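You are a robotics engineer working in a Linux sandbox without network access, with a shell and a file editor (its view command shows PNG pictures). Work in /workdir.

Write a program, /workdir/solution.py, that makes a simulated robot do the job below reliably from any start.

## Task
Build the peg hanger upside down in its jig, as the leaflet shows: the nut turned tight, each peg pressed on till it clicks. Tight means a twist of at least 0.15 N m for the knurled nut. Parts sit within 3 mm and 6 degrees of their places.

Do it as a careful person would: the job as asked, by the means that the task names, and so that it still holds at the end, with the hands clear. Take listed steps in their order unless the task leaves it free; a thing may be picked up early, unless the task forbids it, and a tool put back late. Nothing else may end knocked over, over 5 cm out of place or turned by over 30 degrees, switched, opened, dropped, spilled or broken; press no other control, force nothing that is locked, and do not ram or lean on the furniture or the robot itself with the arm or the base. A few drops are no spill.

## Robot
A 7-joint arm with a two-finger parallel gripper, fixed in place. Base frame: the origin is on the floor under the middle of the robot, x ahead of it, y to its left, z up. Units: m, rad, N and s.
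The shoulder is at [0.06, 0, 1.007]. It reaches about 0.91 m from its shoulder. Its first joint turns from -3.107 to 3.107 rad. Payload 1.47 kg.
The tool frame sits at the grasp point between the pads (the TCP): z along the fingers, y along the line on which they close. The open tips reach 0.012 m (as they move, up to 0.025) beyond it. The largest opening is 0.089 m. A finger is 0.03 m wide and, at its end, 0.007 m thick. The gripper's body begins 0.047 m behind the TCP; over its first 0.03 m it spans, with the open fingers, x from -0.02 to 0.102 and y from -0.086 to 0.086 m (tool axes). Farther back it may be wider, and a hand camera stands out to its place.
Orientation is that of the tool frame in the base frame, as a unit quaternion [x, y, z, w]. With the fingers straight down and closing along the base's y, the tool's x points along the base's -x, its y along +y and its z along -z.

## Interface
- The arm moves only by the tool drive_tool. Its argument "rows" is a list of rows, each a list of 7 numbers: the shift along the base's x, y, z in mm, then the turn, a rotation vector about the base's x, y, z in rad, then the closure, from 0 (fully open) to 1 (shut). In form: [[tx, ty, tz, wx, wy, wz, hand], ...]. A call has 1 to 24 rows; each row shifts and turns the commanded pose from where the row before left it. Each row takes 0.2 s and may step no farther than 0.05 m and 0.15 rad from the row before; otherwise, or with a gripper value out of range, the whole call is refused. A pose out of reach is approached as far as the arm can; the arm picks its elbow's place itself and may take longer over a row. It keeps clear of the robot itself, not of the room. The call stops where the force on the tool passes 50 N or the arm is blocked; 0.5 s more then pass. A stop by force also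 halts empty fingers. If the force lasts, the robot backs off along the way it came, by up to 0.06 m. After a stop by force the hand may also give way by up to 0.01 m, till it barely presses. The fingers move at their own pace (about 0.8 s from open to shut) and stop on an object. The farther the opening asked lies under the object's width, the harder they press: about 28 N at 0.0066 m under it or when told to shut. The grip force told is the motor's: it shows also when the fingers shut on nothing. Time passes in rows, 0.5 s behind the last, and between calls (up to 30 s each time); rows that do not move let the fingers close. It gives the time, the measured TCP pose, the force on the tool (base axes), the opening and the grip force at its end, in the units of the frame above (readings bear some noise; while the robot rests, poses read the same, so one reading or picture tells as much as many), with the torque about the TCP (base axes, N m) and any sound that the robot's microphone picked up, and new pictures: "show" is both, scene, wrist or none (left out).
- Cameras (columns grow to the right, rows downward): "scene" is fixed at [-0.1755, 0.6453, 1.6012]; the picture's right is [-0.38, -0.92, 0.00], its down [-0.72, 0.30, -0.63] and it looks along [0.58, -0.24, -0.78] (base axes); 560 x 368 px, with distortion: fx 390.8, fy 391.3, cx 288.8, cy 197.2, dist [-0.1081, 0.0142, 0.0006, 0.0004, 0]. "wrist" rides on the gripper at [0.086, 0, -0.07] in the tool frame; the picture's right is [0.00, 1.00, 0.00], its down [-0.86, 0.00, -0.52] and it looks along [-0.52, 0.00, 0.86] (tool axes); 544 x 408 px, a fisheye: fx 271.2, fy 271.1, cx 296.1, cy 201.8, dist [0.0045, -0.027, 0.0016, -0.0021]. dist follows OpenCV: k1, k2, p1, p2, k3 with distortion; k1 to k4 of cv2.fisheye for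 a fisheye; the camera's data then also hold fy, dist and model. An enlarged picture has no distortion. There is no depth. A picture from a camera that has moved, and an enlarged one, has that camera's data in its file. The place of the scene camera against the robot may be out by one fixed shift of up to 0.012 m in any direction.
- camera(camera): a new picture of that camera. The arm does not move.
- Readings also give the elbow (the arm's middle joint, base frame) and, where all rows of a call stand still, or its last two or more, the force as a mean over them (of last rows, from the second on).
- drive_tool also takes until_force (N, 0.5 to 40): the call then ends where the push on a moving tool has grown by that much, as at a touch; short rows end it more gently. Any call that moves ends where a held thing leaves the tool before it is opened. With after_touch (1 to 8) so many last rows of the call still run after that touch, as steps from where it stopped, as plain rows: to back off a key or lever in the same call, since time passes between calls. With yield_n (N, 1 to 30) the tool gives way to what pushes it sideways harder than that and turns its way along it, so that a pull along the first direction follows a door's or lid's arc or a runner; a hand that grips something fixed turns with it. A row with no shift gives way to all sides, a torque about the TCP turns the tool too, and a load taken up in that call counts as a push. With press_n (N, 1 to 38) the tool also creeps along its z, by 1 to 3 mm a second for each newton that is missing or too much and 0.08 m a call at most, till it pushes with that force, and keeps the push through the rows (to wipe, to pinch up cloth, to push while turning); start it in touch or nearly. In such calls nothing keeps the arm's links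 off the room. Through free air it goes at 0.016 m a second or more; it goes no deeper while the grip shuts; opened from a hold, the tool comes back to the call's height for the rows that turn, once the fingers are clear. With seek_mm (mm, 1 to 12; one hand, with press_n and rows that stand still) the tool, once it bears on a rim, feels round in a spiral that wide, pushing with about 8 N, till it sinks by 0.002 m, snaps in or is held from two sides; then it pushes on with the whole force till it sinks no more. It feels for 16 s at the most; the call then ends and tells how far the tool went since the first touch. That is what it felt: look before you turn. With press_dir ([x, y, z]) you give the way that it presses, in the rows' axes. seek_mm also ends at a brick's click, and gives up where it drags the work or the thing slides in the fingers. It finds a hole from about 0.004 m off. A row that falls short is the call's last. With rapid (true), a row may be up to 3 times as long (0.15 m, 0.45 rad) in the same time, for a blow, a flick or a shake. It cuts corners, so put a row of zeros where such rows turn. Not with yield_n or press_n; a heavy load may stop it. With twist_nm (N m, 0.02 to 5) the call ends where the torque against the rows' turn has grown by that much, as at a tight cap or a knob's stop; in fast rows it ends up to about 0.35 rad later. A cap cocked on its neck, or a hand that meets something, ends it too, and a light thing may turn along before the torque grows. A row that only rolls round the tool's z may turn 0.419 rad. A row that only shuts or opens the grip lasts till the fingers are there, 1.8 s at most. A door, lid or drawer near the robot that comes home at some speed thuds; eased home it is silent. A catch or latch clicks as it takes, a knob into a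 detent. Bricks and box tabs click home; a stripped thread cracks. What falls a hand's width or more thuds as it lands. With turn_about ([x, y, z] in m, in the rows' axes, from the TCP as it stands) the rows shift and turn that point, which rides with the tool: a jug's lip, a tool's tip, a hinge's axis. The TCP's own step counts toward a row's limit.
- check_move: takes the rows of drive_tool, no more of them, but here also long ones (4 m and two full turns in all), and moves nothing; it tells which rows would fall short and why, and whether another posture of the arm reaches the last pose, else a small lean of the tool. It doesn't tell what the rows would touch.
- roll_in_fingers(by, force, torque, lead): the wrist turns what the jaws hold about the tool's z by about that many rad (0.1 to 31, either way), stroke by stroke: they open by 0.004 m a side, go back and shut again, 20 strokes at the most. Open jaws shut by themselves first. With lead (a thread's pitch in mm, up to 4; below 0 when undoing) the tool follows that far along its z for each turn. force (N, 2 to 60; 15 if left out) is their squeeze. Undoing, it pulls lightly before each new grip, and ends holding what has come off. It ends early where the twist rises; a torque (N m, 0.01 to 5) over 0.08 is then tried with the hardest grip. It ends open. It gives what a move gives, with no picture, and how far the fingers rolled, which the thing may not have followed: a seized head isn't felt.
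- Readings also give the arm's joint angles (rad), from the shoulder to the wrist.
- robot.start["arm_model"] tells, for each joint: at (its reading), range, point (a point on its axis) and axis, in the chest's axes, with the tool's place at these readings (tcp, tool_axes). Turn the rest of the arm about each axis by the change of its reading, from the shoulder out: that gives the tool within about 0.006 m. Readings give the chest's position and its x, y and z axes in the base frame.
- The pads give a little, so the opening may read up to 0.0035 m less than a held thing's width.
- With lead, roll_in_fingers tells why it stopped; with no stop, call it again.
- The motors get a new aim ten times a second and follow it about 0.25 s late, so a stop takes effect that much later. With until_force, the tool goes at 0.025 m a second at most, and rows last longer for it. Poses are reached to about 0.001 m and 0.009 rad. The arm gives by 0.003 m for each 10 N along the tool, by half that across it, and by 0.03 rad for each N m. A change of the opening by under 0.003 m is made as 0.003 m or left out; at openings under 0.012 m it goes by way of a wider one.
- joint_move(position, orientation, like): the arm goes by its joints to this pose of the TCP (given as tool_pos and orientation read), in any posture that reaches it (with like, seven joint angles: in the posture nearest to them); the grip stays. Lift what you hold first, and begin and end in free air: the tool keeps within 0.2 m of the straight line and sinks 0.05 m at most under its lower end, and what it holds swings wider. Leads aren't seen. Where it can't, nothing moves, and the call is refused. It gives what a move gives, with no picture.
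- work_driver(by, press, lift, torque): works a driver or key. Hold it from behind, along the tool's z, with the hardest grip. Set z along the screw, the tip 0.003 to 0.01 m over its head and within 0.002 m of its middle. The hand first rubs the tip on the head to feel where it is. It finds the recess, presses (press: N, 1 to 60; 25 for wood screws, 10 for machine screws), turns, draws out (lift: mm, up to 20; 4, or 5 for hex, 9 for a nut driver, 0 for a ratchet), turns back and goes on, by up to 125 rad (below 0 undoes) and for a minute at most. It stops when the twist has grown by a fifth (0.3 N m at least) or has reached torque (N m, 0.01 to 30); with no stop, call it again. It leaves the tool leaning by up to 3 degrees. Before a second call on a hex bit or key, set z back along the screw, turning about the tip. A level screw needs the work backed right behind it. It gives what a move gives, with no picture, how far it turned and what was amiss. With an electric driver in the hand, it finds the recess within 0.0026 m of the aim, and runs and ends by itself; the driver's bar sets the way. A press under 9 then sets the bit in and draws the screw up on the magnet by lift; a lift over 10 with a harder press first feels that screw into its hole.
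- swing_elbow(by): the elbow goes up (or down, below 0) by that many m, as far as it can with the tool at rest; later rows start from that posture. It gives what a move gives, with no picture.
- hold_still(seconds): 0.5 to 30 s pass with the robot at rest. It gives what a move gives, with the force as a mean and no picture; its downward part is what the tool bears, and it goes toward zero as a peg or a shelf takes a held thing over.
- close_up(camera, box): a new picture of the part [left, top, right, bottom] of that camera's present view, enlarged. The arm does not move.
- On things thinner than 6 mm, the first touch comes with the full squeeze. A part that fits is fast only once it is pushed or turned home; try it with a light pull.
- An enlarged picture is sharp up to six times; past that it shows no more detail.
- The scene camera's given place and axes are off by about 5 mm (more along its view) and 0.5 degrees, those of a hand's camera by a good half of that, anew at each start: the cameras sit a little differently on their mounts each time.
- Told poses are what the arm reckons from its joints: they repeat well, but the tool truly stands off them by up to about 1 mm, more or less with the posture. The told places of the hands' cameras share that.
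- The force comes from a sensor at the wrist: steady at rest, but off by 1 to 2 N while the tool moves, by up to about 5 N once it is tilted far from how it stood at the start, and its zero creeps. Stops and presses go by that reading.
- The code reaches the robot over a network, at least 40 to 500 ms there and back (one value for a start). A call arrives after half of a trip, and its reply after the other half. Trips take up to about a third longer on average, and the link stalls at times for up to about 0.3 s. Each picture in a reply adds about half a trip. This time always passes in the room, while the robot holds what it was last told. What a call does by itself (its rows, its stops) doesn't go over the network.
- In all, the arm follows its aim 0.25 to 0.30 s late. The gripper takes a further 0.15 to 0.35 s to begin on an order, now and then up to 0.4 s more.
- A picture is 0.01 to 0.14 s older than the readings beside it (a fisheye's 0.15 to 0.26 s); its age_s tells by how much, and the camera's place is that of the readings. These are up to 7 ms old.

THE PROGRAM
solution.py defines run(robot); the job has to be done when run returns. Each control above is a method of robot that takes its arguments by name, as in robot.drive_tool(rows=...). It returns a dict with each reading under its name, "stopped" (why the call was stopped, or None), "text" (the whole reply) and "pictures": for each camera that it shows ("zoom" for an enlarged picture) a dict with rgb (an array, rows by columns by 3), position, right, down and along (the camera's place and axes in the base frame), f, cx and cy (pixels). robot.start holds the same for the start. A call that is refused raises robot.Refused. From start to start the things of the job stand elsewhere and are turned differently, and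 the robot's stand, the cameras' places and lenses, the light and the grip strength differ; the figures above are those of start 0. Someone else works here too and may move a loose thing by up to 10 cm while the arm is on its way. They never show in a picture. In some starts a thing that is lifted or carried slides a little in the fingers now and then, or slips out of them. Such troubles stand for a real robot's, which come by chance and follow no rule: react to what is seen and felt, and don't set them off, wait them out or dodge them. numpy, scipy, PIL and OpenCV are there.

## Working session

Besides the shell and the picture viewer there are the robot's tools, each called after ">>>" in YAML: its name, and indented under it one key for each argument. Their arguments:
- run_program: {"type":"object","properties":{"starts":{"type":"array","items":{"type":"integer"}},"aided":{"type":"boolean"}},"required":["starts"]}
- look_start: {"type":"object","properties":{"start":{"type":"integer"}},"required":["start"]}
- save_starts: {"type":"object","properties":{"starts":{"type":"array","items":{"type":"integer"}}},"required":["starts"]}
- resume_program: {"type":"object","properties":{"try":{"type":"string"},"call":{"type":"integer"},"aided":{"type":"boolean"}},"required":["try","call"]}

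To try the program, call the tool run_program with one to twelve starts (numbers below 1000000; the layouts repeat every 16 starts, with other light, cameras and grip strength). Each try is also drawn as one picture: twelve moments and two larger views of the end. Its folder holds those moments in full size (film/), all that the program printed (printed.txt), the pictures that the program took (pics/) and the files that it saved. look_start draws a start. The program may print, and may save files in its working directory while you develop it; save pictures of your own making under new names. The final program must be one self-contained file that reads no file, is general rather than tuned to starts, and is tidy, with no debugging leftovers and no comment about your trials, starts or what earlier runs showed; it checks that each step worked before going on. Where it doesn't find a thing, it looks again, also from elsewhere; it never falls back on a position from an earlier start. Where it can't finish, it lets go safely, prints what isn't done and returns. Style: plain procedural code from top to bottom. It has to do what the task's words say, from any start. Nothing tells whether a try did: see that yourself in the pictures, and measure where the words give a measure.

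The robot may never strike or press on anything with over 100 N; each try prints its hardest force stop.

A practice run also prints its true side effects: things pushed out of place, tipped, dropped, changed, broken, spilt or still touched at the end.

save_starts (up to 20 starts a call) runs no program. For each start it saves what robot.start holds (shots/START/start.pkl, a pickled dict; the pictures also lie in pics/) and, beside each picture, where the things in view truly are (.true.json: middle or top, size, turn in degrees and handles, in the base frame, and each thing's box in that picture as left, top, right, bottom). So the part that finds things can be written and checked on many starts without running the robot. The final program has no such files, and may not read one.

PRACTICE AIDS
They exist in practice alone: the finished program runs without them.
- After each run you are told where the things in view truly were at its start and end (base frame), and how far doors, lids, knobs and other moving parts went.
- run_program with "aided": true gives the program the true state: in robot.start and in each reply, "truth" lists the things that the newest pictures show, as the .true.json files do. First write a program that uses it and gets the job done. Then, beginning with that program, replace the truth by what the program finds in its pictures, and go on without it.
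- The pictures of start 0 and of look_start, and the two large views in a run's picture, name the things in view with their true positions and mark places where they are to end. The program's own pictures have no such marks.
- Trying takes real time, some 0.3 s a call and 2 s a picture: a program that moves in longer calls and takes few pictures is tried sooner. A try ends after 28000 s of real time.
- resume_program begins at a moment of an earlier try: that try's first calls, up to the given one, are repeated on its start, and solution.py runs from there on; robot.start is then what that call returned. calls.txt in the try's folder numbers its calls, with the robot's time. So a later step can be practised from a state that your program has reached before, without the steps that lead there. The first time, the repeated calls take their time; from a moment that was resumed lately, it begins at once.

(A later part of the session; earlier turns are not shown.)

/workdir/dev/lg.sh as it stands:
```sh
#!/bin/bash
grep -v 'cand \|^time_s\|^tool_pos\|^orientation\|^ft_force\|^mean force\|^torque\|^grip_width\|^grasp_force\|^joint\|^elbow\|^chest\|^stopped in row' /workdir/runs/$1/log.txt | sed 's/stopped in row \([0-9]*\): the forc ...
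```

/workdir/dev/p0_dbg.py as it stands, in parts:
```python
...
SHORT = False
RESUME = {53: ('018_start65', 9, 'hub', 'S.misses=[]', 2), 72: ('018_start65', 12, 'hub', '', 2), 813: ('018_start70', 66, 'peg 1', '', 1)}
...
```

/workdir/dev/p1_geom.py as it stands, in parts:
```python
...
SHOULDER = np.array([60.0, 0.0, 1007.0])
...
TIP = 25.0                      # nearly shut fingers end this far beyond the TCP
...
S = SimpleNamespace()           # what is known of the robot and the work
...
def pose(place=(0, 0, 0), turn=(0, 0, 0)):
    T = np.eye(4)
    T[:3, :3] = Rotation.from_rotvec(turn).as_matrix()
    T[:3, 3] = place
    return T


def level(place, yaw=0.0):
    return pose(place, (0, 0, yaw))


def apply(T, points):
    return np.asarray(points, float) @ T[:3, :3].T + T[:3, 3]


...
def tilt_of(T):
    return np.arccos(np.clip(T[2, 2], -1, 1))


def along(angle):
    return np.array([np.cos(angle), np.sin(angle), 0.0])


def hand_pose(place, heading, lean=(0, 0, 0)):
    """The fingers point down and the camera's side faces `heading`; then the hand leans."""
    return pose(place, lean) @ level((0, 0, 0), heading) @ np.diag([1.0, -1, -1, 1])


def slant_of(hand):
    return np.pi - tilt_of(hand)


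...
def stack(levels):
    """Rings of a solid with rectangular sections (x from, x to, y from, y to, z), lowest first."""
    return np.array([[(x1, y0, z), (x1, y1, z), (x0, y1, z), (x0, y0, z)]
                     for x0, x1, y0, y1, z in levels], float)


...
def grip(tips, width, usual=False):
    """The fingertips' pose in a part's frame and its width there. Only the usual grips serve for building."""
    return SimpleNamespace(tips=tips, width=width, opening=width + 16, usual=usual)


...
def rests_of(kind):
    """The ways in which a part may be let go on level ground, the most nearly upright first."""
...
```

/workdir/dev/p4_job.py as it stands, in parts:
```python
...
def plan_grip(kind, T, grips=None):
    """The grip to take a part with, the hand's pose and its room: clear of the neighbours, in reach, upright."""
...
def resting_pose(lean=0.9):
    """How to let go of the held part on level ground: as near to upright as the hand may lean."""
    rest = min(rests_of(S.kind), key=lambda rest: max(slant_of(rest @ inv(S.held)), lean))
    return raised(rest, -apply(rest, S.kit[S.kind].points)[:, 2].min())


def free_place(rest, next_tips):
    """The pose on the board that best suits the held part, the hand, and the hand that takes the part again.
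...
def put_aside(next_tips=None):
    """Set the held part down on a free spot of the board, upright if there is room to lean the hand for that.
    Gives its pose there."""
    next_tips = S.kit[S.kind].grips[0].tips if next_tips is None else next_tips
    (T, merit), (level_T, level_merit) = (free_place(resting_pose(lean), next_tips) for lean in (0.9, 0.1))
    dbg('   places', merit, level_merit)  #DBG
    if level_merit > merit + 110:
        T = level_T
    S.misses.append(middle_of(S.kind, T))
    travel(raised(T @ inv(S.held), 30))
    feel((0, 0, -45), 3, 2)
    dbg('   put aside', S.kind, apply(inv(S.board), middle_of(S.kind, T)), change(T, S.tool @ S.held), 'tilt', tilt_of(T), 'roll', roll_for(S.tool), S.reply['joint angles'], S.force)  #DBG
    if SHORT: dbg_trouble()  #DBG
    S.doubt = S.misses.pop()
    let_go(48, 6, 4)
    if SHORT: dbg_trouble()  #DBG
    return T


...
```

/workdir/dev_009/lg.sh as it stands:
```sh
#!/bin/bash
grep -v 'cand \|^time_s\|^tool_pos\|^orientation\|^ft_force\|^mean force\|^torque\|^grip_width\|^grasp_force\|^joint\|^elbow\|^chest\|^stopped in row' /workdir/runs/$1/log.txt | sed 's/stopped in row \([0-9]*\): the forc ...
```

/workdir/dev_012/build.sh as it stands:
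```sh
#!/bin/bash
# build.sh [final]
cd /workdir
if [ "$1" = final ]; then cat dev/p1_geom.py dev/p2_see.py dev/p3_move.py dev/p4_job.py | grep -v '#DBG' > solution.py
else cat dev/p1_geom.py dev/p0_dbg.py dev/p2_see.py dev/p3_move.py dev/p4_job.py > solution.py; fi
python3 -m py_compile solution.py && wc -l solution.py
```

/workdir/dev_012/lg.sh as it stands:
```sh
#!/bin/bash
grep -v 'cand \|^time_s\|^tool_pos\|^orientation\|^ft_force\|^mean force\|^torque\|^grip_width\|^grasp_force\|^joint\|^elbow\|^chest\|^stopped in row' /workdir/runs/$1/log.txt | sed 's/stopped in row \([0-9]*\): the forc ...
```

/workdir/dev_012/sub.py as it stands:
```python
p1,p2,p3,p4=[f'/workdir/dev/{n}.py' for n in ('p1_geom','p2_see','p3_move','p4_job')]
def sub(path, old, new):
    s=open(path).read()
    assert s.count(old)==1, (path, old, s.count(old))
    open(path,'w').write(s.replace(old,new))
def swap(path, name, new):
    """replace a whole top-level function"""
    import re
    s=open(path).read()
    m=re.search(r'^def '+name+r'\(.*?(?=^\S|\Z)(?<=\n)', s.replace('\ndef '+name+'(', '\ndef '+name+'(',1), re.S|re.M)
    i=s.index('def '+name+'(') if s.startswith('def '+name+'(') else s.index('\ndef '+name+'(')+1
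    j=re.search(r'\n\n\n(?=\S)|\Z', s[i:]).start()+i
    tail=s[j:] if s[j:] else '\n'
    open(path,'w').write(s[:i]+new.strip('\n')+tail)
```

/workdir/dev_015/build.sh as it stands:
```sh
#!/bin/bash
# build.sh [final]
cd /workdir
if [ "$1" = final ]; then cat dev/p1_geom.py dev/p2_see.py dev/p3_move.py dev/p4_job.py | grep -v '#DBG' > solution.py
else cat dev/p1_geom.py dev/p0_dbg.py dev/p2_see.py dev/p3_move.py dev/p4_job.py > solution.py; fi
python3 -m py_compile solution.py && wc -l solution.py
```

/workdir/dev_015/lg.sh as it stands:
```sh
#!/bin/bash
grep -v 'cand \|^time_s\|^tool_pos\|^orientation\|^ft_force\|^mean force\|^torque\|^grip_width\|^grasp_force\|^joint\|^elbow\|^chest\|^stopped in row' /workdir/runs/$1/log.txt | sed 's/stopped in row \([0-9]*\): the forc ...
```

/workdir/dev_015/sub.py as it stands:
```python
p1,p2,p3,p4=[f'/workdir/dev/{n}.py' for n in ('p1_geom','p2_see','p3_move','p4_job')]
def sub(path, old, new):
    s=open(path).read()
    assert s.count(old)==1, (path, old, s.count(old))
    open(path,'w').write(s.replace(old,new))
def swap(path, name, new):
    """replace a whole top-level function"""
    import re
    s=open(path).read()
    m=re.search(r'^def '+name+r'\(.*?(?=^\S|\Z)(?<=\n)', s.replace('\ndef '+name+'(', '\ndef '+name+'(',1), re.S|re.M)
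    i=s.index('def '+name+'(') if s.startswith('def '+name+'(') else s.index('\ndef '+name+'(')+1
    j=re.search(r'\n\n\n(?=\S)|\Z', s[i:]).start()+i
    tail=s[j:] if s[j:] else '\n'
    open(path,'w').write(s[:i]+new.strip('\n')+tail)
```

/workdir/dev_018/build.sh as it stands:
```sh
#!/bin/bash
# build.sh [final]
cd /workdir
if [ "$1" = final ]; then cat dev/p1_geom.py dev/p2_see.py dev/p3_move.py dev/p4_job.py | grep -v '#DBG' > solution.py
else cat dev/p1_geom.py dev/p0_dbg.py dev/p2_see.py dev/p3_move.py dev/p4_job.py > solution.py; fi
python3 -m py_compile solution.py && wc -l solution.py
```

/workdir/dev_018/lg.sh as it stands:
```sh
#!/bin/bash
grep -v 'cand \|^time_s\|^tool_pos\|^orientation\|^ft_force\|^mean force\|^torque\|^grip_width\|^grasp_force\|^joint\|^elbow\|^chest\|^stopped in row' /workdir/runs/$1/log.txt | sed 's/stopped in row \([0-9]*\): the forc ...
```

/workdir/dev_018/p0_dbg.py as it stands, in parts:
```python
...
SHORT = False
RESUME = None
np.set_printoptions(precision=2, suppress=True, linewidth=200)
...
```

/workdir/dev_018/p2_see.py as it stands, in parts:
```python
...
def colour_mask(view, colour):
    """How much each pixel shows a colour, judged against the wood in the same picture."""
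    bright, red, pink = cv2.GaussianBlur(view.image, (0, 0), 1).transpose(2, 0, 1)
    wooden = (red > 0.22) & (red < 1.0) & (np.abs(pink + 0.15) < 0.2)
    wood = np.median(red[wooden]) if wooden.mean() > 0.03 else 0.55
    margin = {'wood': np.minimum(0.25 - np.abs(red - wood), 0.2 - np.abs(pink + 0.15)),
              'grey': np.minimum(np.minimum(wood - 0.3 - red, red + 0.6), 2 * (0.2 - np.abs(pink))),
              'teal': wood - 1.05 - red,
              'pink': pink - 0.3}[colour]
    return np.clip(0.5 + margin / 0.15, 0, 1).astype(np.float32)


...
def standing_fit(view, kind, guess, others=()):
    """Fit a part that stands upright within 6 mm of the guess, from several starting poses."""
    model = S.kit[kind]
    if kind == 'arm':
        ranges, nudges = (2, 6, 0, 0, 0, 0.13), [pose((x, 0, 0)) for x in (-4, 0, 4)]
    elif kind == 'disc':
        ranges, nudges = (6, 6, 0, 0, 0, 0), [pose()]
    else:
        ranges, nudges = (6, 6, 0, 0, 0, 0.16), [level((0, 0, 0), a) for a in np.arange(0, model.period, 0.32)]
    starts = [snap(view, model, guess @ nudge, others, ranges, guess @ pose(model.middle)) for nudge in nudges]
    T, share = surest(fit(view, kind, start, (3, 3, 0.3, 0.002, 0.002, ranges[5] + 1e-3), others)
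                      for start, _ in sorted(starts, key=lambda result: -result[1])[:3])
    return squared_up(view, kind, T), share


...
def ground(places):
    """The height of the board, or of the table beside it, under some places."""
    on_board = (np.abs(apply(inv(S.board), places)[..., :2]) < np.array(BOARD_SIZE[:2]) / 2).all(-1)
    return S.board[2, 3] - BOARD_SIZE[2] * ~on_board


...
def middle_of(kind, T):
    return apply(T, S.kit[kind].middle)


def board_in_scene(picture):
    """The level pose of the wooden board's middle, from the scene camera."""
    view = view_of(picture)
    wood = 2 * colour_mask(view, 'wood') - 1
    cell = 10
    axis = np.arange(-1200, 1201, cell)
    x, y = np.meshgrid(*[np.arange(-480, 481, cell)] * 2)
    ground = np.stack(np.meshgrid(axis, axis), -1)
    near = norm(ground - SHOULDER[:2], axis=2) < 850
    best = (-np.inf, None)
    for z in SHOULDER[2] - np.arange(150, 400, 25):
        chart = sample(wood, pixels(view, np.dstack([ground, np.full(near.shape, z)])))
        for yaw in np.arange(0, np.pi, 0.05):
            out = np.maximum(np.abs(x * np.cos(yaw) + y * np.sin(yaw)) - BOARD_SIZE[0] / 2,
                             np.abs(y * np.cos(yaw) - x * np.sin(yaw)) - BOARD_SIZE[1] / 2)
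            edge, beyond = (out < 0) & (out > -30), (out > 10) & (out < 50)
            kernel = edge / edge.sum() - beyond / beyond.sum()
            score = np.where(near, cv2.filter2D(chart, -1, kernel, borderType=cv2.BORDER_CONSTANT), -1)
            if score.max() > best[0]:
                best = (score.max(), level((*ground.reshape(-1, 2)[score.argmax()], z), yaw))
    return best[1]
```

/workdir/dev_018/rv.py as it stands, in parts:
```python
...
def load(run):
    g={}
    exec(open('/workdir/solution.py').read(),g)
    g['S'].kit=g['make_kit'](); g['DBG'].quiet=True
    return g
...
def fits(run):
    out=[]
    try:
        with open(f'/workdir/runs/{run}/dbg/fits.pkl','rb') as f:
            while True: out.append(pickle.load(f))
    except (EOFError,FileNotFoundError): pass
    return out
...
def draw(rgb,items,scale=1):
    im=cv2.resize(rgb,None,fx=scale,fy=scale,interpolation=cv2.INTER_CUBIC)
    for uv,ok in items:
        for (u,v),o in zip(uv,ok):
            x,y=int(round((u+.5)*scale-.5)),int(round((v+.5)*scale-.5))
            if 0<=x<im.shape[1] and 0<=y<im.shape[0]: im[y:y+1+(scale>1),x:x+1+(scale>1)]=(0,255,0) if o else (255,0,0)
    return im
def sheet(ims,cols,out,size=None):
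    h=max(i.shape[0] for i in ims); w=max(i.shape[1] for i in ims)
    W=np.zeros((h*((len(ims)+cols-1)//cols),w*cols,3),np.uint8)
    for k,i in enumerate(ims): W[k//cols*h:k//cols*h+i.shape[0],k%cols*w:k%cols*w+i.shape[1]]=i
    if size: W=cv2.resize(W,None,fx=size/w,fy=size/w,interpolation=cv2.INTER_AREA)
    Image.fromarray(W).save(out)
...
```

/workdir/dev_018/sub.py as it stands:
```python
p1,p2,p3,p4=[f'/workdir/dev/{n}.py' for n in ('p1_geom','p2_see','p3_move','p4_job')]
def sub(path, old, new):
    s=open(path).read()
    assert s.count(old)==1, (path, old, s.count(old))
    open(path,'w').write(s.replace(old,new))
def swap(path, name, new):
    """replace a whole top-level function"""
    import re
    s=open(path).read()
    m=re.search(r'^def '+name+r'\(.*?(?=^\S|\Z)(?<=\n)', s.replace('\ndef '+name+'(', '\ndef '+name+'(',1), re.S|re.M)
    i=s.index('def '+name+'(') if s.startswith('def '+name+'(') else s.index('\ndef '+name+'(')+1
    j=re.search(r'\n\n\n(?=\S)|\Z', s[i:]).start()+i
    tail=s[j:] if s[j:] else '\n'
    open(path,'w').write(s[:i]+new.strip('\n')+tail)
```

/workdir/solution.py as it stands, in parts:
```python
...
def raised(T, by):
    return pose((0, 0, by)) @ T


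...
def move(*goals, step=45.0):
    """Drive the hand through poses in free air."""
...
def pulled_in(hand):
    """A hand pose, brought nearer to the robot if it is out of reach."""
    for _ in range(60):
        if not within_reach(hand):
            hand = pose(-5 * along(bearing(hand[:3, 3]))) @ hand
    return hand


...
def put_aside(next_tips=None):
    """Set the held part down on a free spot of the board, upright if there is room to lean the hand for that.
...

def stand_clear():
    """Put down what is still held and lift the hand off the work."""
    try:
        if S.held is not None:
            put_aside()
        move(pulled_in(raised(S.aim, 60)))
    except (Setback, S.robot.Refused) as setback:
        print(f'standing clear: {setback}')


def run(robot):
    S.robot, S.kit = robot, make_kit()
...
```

```bash
cd /workdir; dev/lg.sh 020_start65 240; echo; dev/lg.sh 021_start65 240; ls runs/020_start65/dbg runs/020_start65/pics | head -70
```

```text
[ 52.6|v0] == hub 0
[ 59.0|v1] survey [('hub', 645.0, 246.0, 43), ('disc', 783.0, 153.0, 0), ('nut', 690.0, 127.0, -1), ('peg', 585.0, 138.0, 133), ('peg', 621.0, 103.0, 133), ('peg', 658.0, 73.0, 49)]
[ 64.5|v2] close look hub 0.85 1.0 [ 0.64 1.55 -0.61 -0.02 -0. 0.04]
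[ 64.5|v2] grip hub room 3.57 lean 0.0 True 26.0 [ 0. 0. 17.5]
[ 70.0|v2] gripped 25.9 27.4 [ 0.5 -0.1 0.4]
[ 72.4|v3] hold 0.26 [ 0.2 -0.14 -0.26 -0.05 0.35 0.55] slid 0.54 [-0.44 -0.63 -0.06 -0.12 26.05 1.13] opening 25.6
[ 72.4|v3] !! hub the hub cannot be made out in the fingers
[ 72.4|v3] == hub 1
[ 75.0|v4] hold 0.26 [ 0.23 -0.07 -0.66 -0.1 0.78 0.54] slid 0.55 [-0.45 -0.65 -0.12 -0.08 26.02 1.22] opening 25.6
[ 75.0|v4] !! hub the hub cannot be made out in the fingers
[ 75.0|v4] == hub 2
[ 77.6|v5] hold 0.26 [ 0.19 -0.09 -0.38 -0.06 0.57 0.53] slid 0.54 [-0.48 -0.57 0.02 -0.15 25.97 1.14] opening 25.6
[ 77.6|v5] !! hub the hub cannot be made out in the fingers
[ 77.6|v5] == hub 3
[ 77.6|v5] places -6.47 -6.47
[ 96.0|v5] put aside hub [210. 50. 8.] [ 0.22 0.94 15.9 0.25 0.25 0.12] tilt 0.0 roll -1.86 [0.752, 0.852, -0.642, 1.379, 0.545, 1.084, 1.566] [-0.2 0.3 0.7]
[ 103.9|v6] survey [('hub', 671.0, 191.0, 39), ('disc', 783.0, 154.0, 0), ('nut', 689.0, 128.0, 22), ('peg', 691.0, 33.0, 138), ('peg', 571.0, 53.0, 134), ('peg', 656.0, 68.0, 136), ('peg', 535.0, 89.0, 132), ('peg', 585.0, 139.0, 133), ('p
[ 112.4|v7] close look hub 0.87 1.0 [ 0.79 0.92 0.04 -0.01 0. 0.13]
[ 112.4|v7] grip hub room 13.0 lean 0.0 True 26.0 [ 0. 0. 17.5]
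[ 118.0|v7] gripped 25.9 27.7 [ 0.4 0.1 -0.1]
[ 120.6|v8] hold 0.87 [ 0.33 -0.69 0.46 -0.22 0.22 0.02] slid 0.87 [ 0.36 -0.69 0.43 -0.22 0.22 0.02] opening 25.9
[ 122.0|v8] line_up miss [-0.23 0.61 0. ]
[ 122.8|v8] line_up miss [ 0.17 -0.59 0. ]
[ 123.6|v8] line_up miss [ 0.07 -0.49 0. ]
[ 129.0|v8] set_down gap 0.77 lateral [0.83 0.49] force [-1.8 -1.3 5.5] None
[ 132.1|v9] placed hub 0.86 [-0.54 -0.98 0.96 -0. 0.28 -0.22]
[ 132.1|v9] == arm 1 0
[ 137.7|v10] close look arm 0.94 0.73 [ 0.7 -1.33 -0.16 0.02 0.02 0.12]
[ 137.7|v10] grip arm room 4.95 lean 0.0 True 9.0 [38. -8.5 2.5]
[ 142.6|v10] gripped 9.3 27.8 [0.3 0.1 0.2]
[ 146.2|v11] hold 0.97 [ 0.31 -0.73 0.5 -0.15 0.77 -0.65] slid 0.95 [ 0.37 -0.79 0.65 -0.17 1.15 -0.58] opening 9.3
[ 146.2|v11] hub 0.85 [ 1.65 0.41 0.78 -0.01 0.03 -0.01]
[ 147.7|v11] line_up miss [0.12 0.26 0. ]
[ 150.9|v11] set_down gap 0.52 lateral [0.11 0.17] force [0.4 0.2 0. ] TOUCH
[ 153.7|v12] placed arm 0.9 [-0.14 0.46 0.8 -0.09 0.34 -0.91]

[ 72.0|v0] == hub 0
[ 74.3|v1] hold 0.23 [-0.13 -0.01 -8.88 -0.05 0.42 -0.13] slid 0.85 [-2.07 -0.7 0.37 0.11 29.14 0.49] opening 25.6
[ 74.3|v1] !! hub the hub has slid too far in the fingers
[ 74.3|v1] == hub 1
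[ 74.3|v1] places -133.88 -16.84
[ 92.0|v1] put aside hub [210. 50. 25.46] [ 0.39 -0.15 -0.01 0.08 -0.33 -0.05] tilt 0.45 roll -0.41 [0.634, 0.836, -0.483, 1.321, 0.415, 1.14, 0.187] [0.4 0. 0.5]
[ 100.5|v2] survey [('hub', 673.0, 198.0, 62), ('disc', 783.0, 153.0, 0), ('nut', 690.0, 127.0, 22), ('peg', 656.0, 67.0, 136), ('peg', 692.0, 32.0, 137), ('peg', 571.0, 53.0, 134), ('peg', 535.0, 88.0, 132), ('peg', 621.0, 103.0, 133), ('p
[ 108.3|v3] close look hub 0.86 1.0 [ 0.8 1.32 -0.45 -0.02 0.02 -0.04]
[ 108.3|v3] grip hub room 19.91 lean 0.0 True 26.0 [ 0. 0. 17.5]
[ 114.8|v3] gripped 25.9 28.1 [0.4 0. 0.2]
[ 117.4|v4] hold 0.88 [ 0.1 -0.73 -0.79 -0.24 0.22 0.06] slid 0.88 [ 0.11 -0.73 -0.8 -0.24 0.22 0.06] opening 25.9
[ 118.7|v4] line_up miss [-0.29 -0.4 -0. ]
[ 124.2|v4] set_down gap 0.64 lateral [0.39 0.6 ] force [ 0.5 0.2 -0.2] TOUCH
[ 126.8|v5] placed hub 0.87 [-0.07 -0.67 0.43 0.03 0.29 0.08]
[ 126.8|v5] == arm 1 0
[ 132.3|v6] close look arm 0.93 0.74 [ 0.3 -0.75 -0.03 0.03 0.01 0.14]
[ 132.3|v6] grip arm room 4.41 lean 0.0 True 9.0 [38. -8.5 2.5]
[ 136.9|v6] gripped 9.3 27.9 [0.5 0. 0.1]
[ 140.5|v7] hold 0.34 [-0.01 -0.27 -0.86 -0.37 -0.08 -1.29] slid 0.91 [-1.27 -0.62 0.73 -0.15 0.86 -1.61] opening 9.3
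[ 140.5|v7] hub 0.85 [ 1.01 1.05 0.39 -0.01 0.02 0.06]
[ 142.5|v7] line_up miss [ 0.72 -0.87 0. ]
[ 143.3|v7] line_up miss [-0.18 0.23 0. ]
[ 146.6|v7] set_down gap 0.67 lateral [ 0.38 -0.43] force [ 0. -0.1 1.1] TOUCH
[ 149.5|v8] placed arm 0.91 [ 0.08 1.14 -0.84 -0.2 -0.18 -1.04]
runs/020_start65/dbg:
fits.pkl
v001.pkl
v002.pkl
v003.pkl
v004.pkl
v005.pkl
v006.pkl
v007.pkl
v008.pkl
v009.pkl
v010.pkl
v011.pkl
v012.pkl

runs/020_start65/pics:
030_wrist.json
030_wrist.png
034_zoom.json
034_zoom.png
037_zoom.json
037_zoom.png
043_zoom.json
043_zoom.png
044_wrist.json
044_wrist.png
047_zoom.json
047_zoom.png
048_wrist.json
048_wrist.png
050_zoom.json
050_zoom.png
051_wrist.json
051_wrist.png
060_zoom.json
060_zoom.png
063_zoom.json
063_zoom.png
069_zoom.json
069_zoom.png
077_zoom.json
077_zoom.png
080_zoom.json
080_zoom.png
086_zoom.json
086_zoom.png
091_zoom.json
091_zoom.png
```

```bash
cd /workdir; python3 - <<'EOF'
import sys; sys.path.insert(0,'/workdir/dev')
from rv import *
F=fits('020_start65')
a=np.array(Image.open('runs/020_start65/pics/043_zoom.png').convert('RGB'))
f=max([f for f in F if f['n']==3],key=lambda f:f['share'])
b=np.array(Image.open('runs/020_start65/pics/037_zoom.png').convert('RGB'))
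f2=max([f for f in F if f['n']==2],key=lambda f:f['share'])
sheet([draw(a,[(f['uv'],f['ok'])],2)[:800],draw(b,[(f2['uv'],f2['ok'])],2)[150:950]],2,'pics/a.png',800)
EOF
```

```text
(no output)
```

View /workdir/pics/a.png

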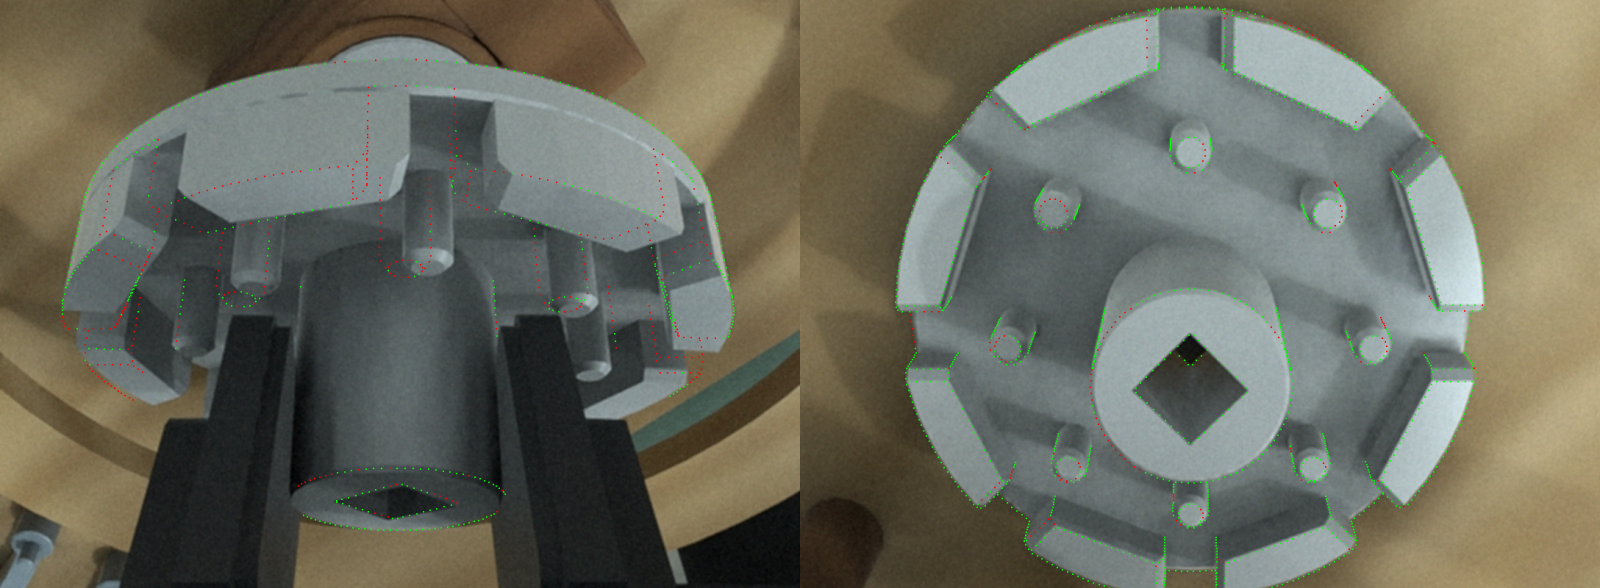

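```bash
cd /workdir; python3 - <<'EOF'
import sys; sys.path.insert(0,'/workdir/dev')
from sub import *
sub(p4,'''    """Set the held part down on a free spot of the board, upright if there is room to lean the hand for that.
    Gives its pose there."""''','''    """Set the held part down on a free spot of the board, and give its pose there. A long part is set upright
    if there is room to lean the hand for that. A flat one tips upright by itself."""''')
sub(p4,"    if level_merit > merit + 110:\n","    if level_merit > merit + 110 or S.kind not in ('arm', 'peg'):\n")
EOF
dev/build.sh
```

```text
1568 solution.py
```

>>> resume_program:
  try: "018_start70"
  call: 334

```text
start 70: the program ran to its end; ended at 900 s after 36 calls; force stops 2, the hardest at 50 N; side effects: none; picture: runs/022_start70/film.png
truly, at the start (base frame, m): slotted hub middle [0.562, -0.197, 0.777], turned -90.0 degrees; curved hanger arm middle [0.589, 0.286, 0.772], turned -103.0 degrees; curved hanger arm middle [0.554, 0.286, 0.772], turned -103.0 degrees; curved hanger arm middle [0.519, 0.286, 0.772], turned -103.0 degrees; curved hanger arm middle [0.484, 0.286, 0.772], turned -103.0 degrees; curved hanger arm middle [0.449, 0.286, 0.772], turned -103.0 degrees; curved hanger arm middle [0.414, 0.286, 0.772], turned -103.0 degrees; curved hanger arm middle [0.379, 0.286, 0.772], turned -103.0 degrees; curved hanger arm middle [0.344, 0.286, 0.772], turned -103.0 degrees; clamp disc middle [0.562, -0.295, 0.769], turned -90.0 degrees; clothes peg middle [0.412, -0.165, 0.796], turned -90.0 degrees; clothes peg middle [0.412, -0.215, 0.796], turned -90.0 degrees; clothes peg middle [0.412, -0.265, 0.796], turned -90.0 degrees; clothes peg middle [0.412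, -0.315, 0.796], turned -90.0 degrees; clothes peg middle [0.342, -0.165, 0.796], turned -90.0 degrees; clothes peg middle [0.342, -0.215, 0.796], turned -90.0 degrees
truly, at the end (base frame, m): slotted hub middle [0.459, 0.026, 0.836], turned -2.0 degrees; curved hanger arm middle [0.4, 0.071, 0.835], turned 133.0 degrees; curved hanger arm middle [0.449, 0.1, 0.835], turned 88.0 degrees; curved hanger arm middle [0.505, 0.085, 0.835], turned 42.0 degrees; curved hanger arm middle [0.533, 0.035, 0.835], turned -2.0 degrees; curved hanger arm middle [0.519, -0.02, 0.835], turned -47.0 degrees; curved hanger arm middle [0.469, -0.048, 0.835], turned -91.0 degrees; curved hanger arm middle [0.414, -0.034, 0.835], turned -137.0 degrees; curved hanger arm middle [0.385, 0.016, 0.835], turned 178.0 degrees; clamp disc middle [0.459, 0.026, 0.846], turned -44.0 degrees; clothes peg middle [0.481, -0.097, 0.873], turned -92.0 degrees; clothes peg middle [0.438, 0.148, 0.873], turned -92.0 degrees; clothes peg middle [0.336, 0.005, 0.873], turned -3.0 degrees; clothes peg middle [0.357, 0.097, 0.873], turned -47.0 degrees; clothes peg middle [0.582, 0.046, 0.873], turned -2.0 degrees; clothes peg middle [0.561, -0.046, 0.873], turned -47.0 degrees
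The hanger is built.
```

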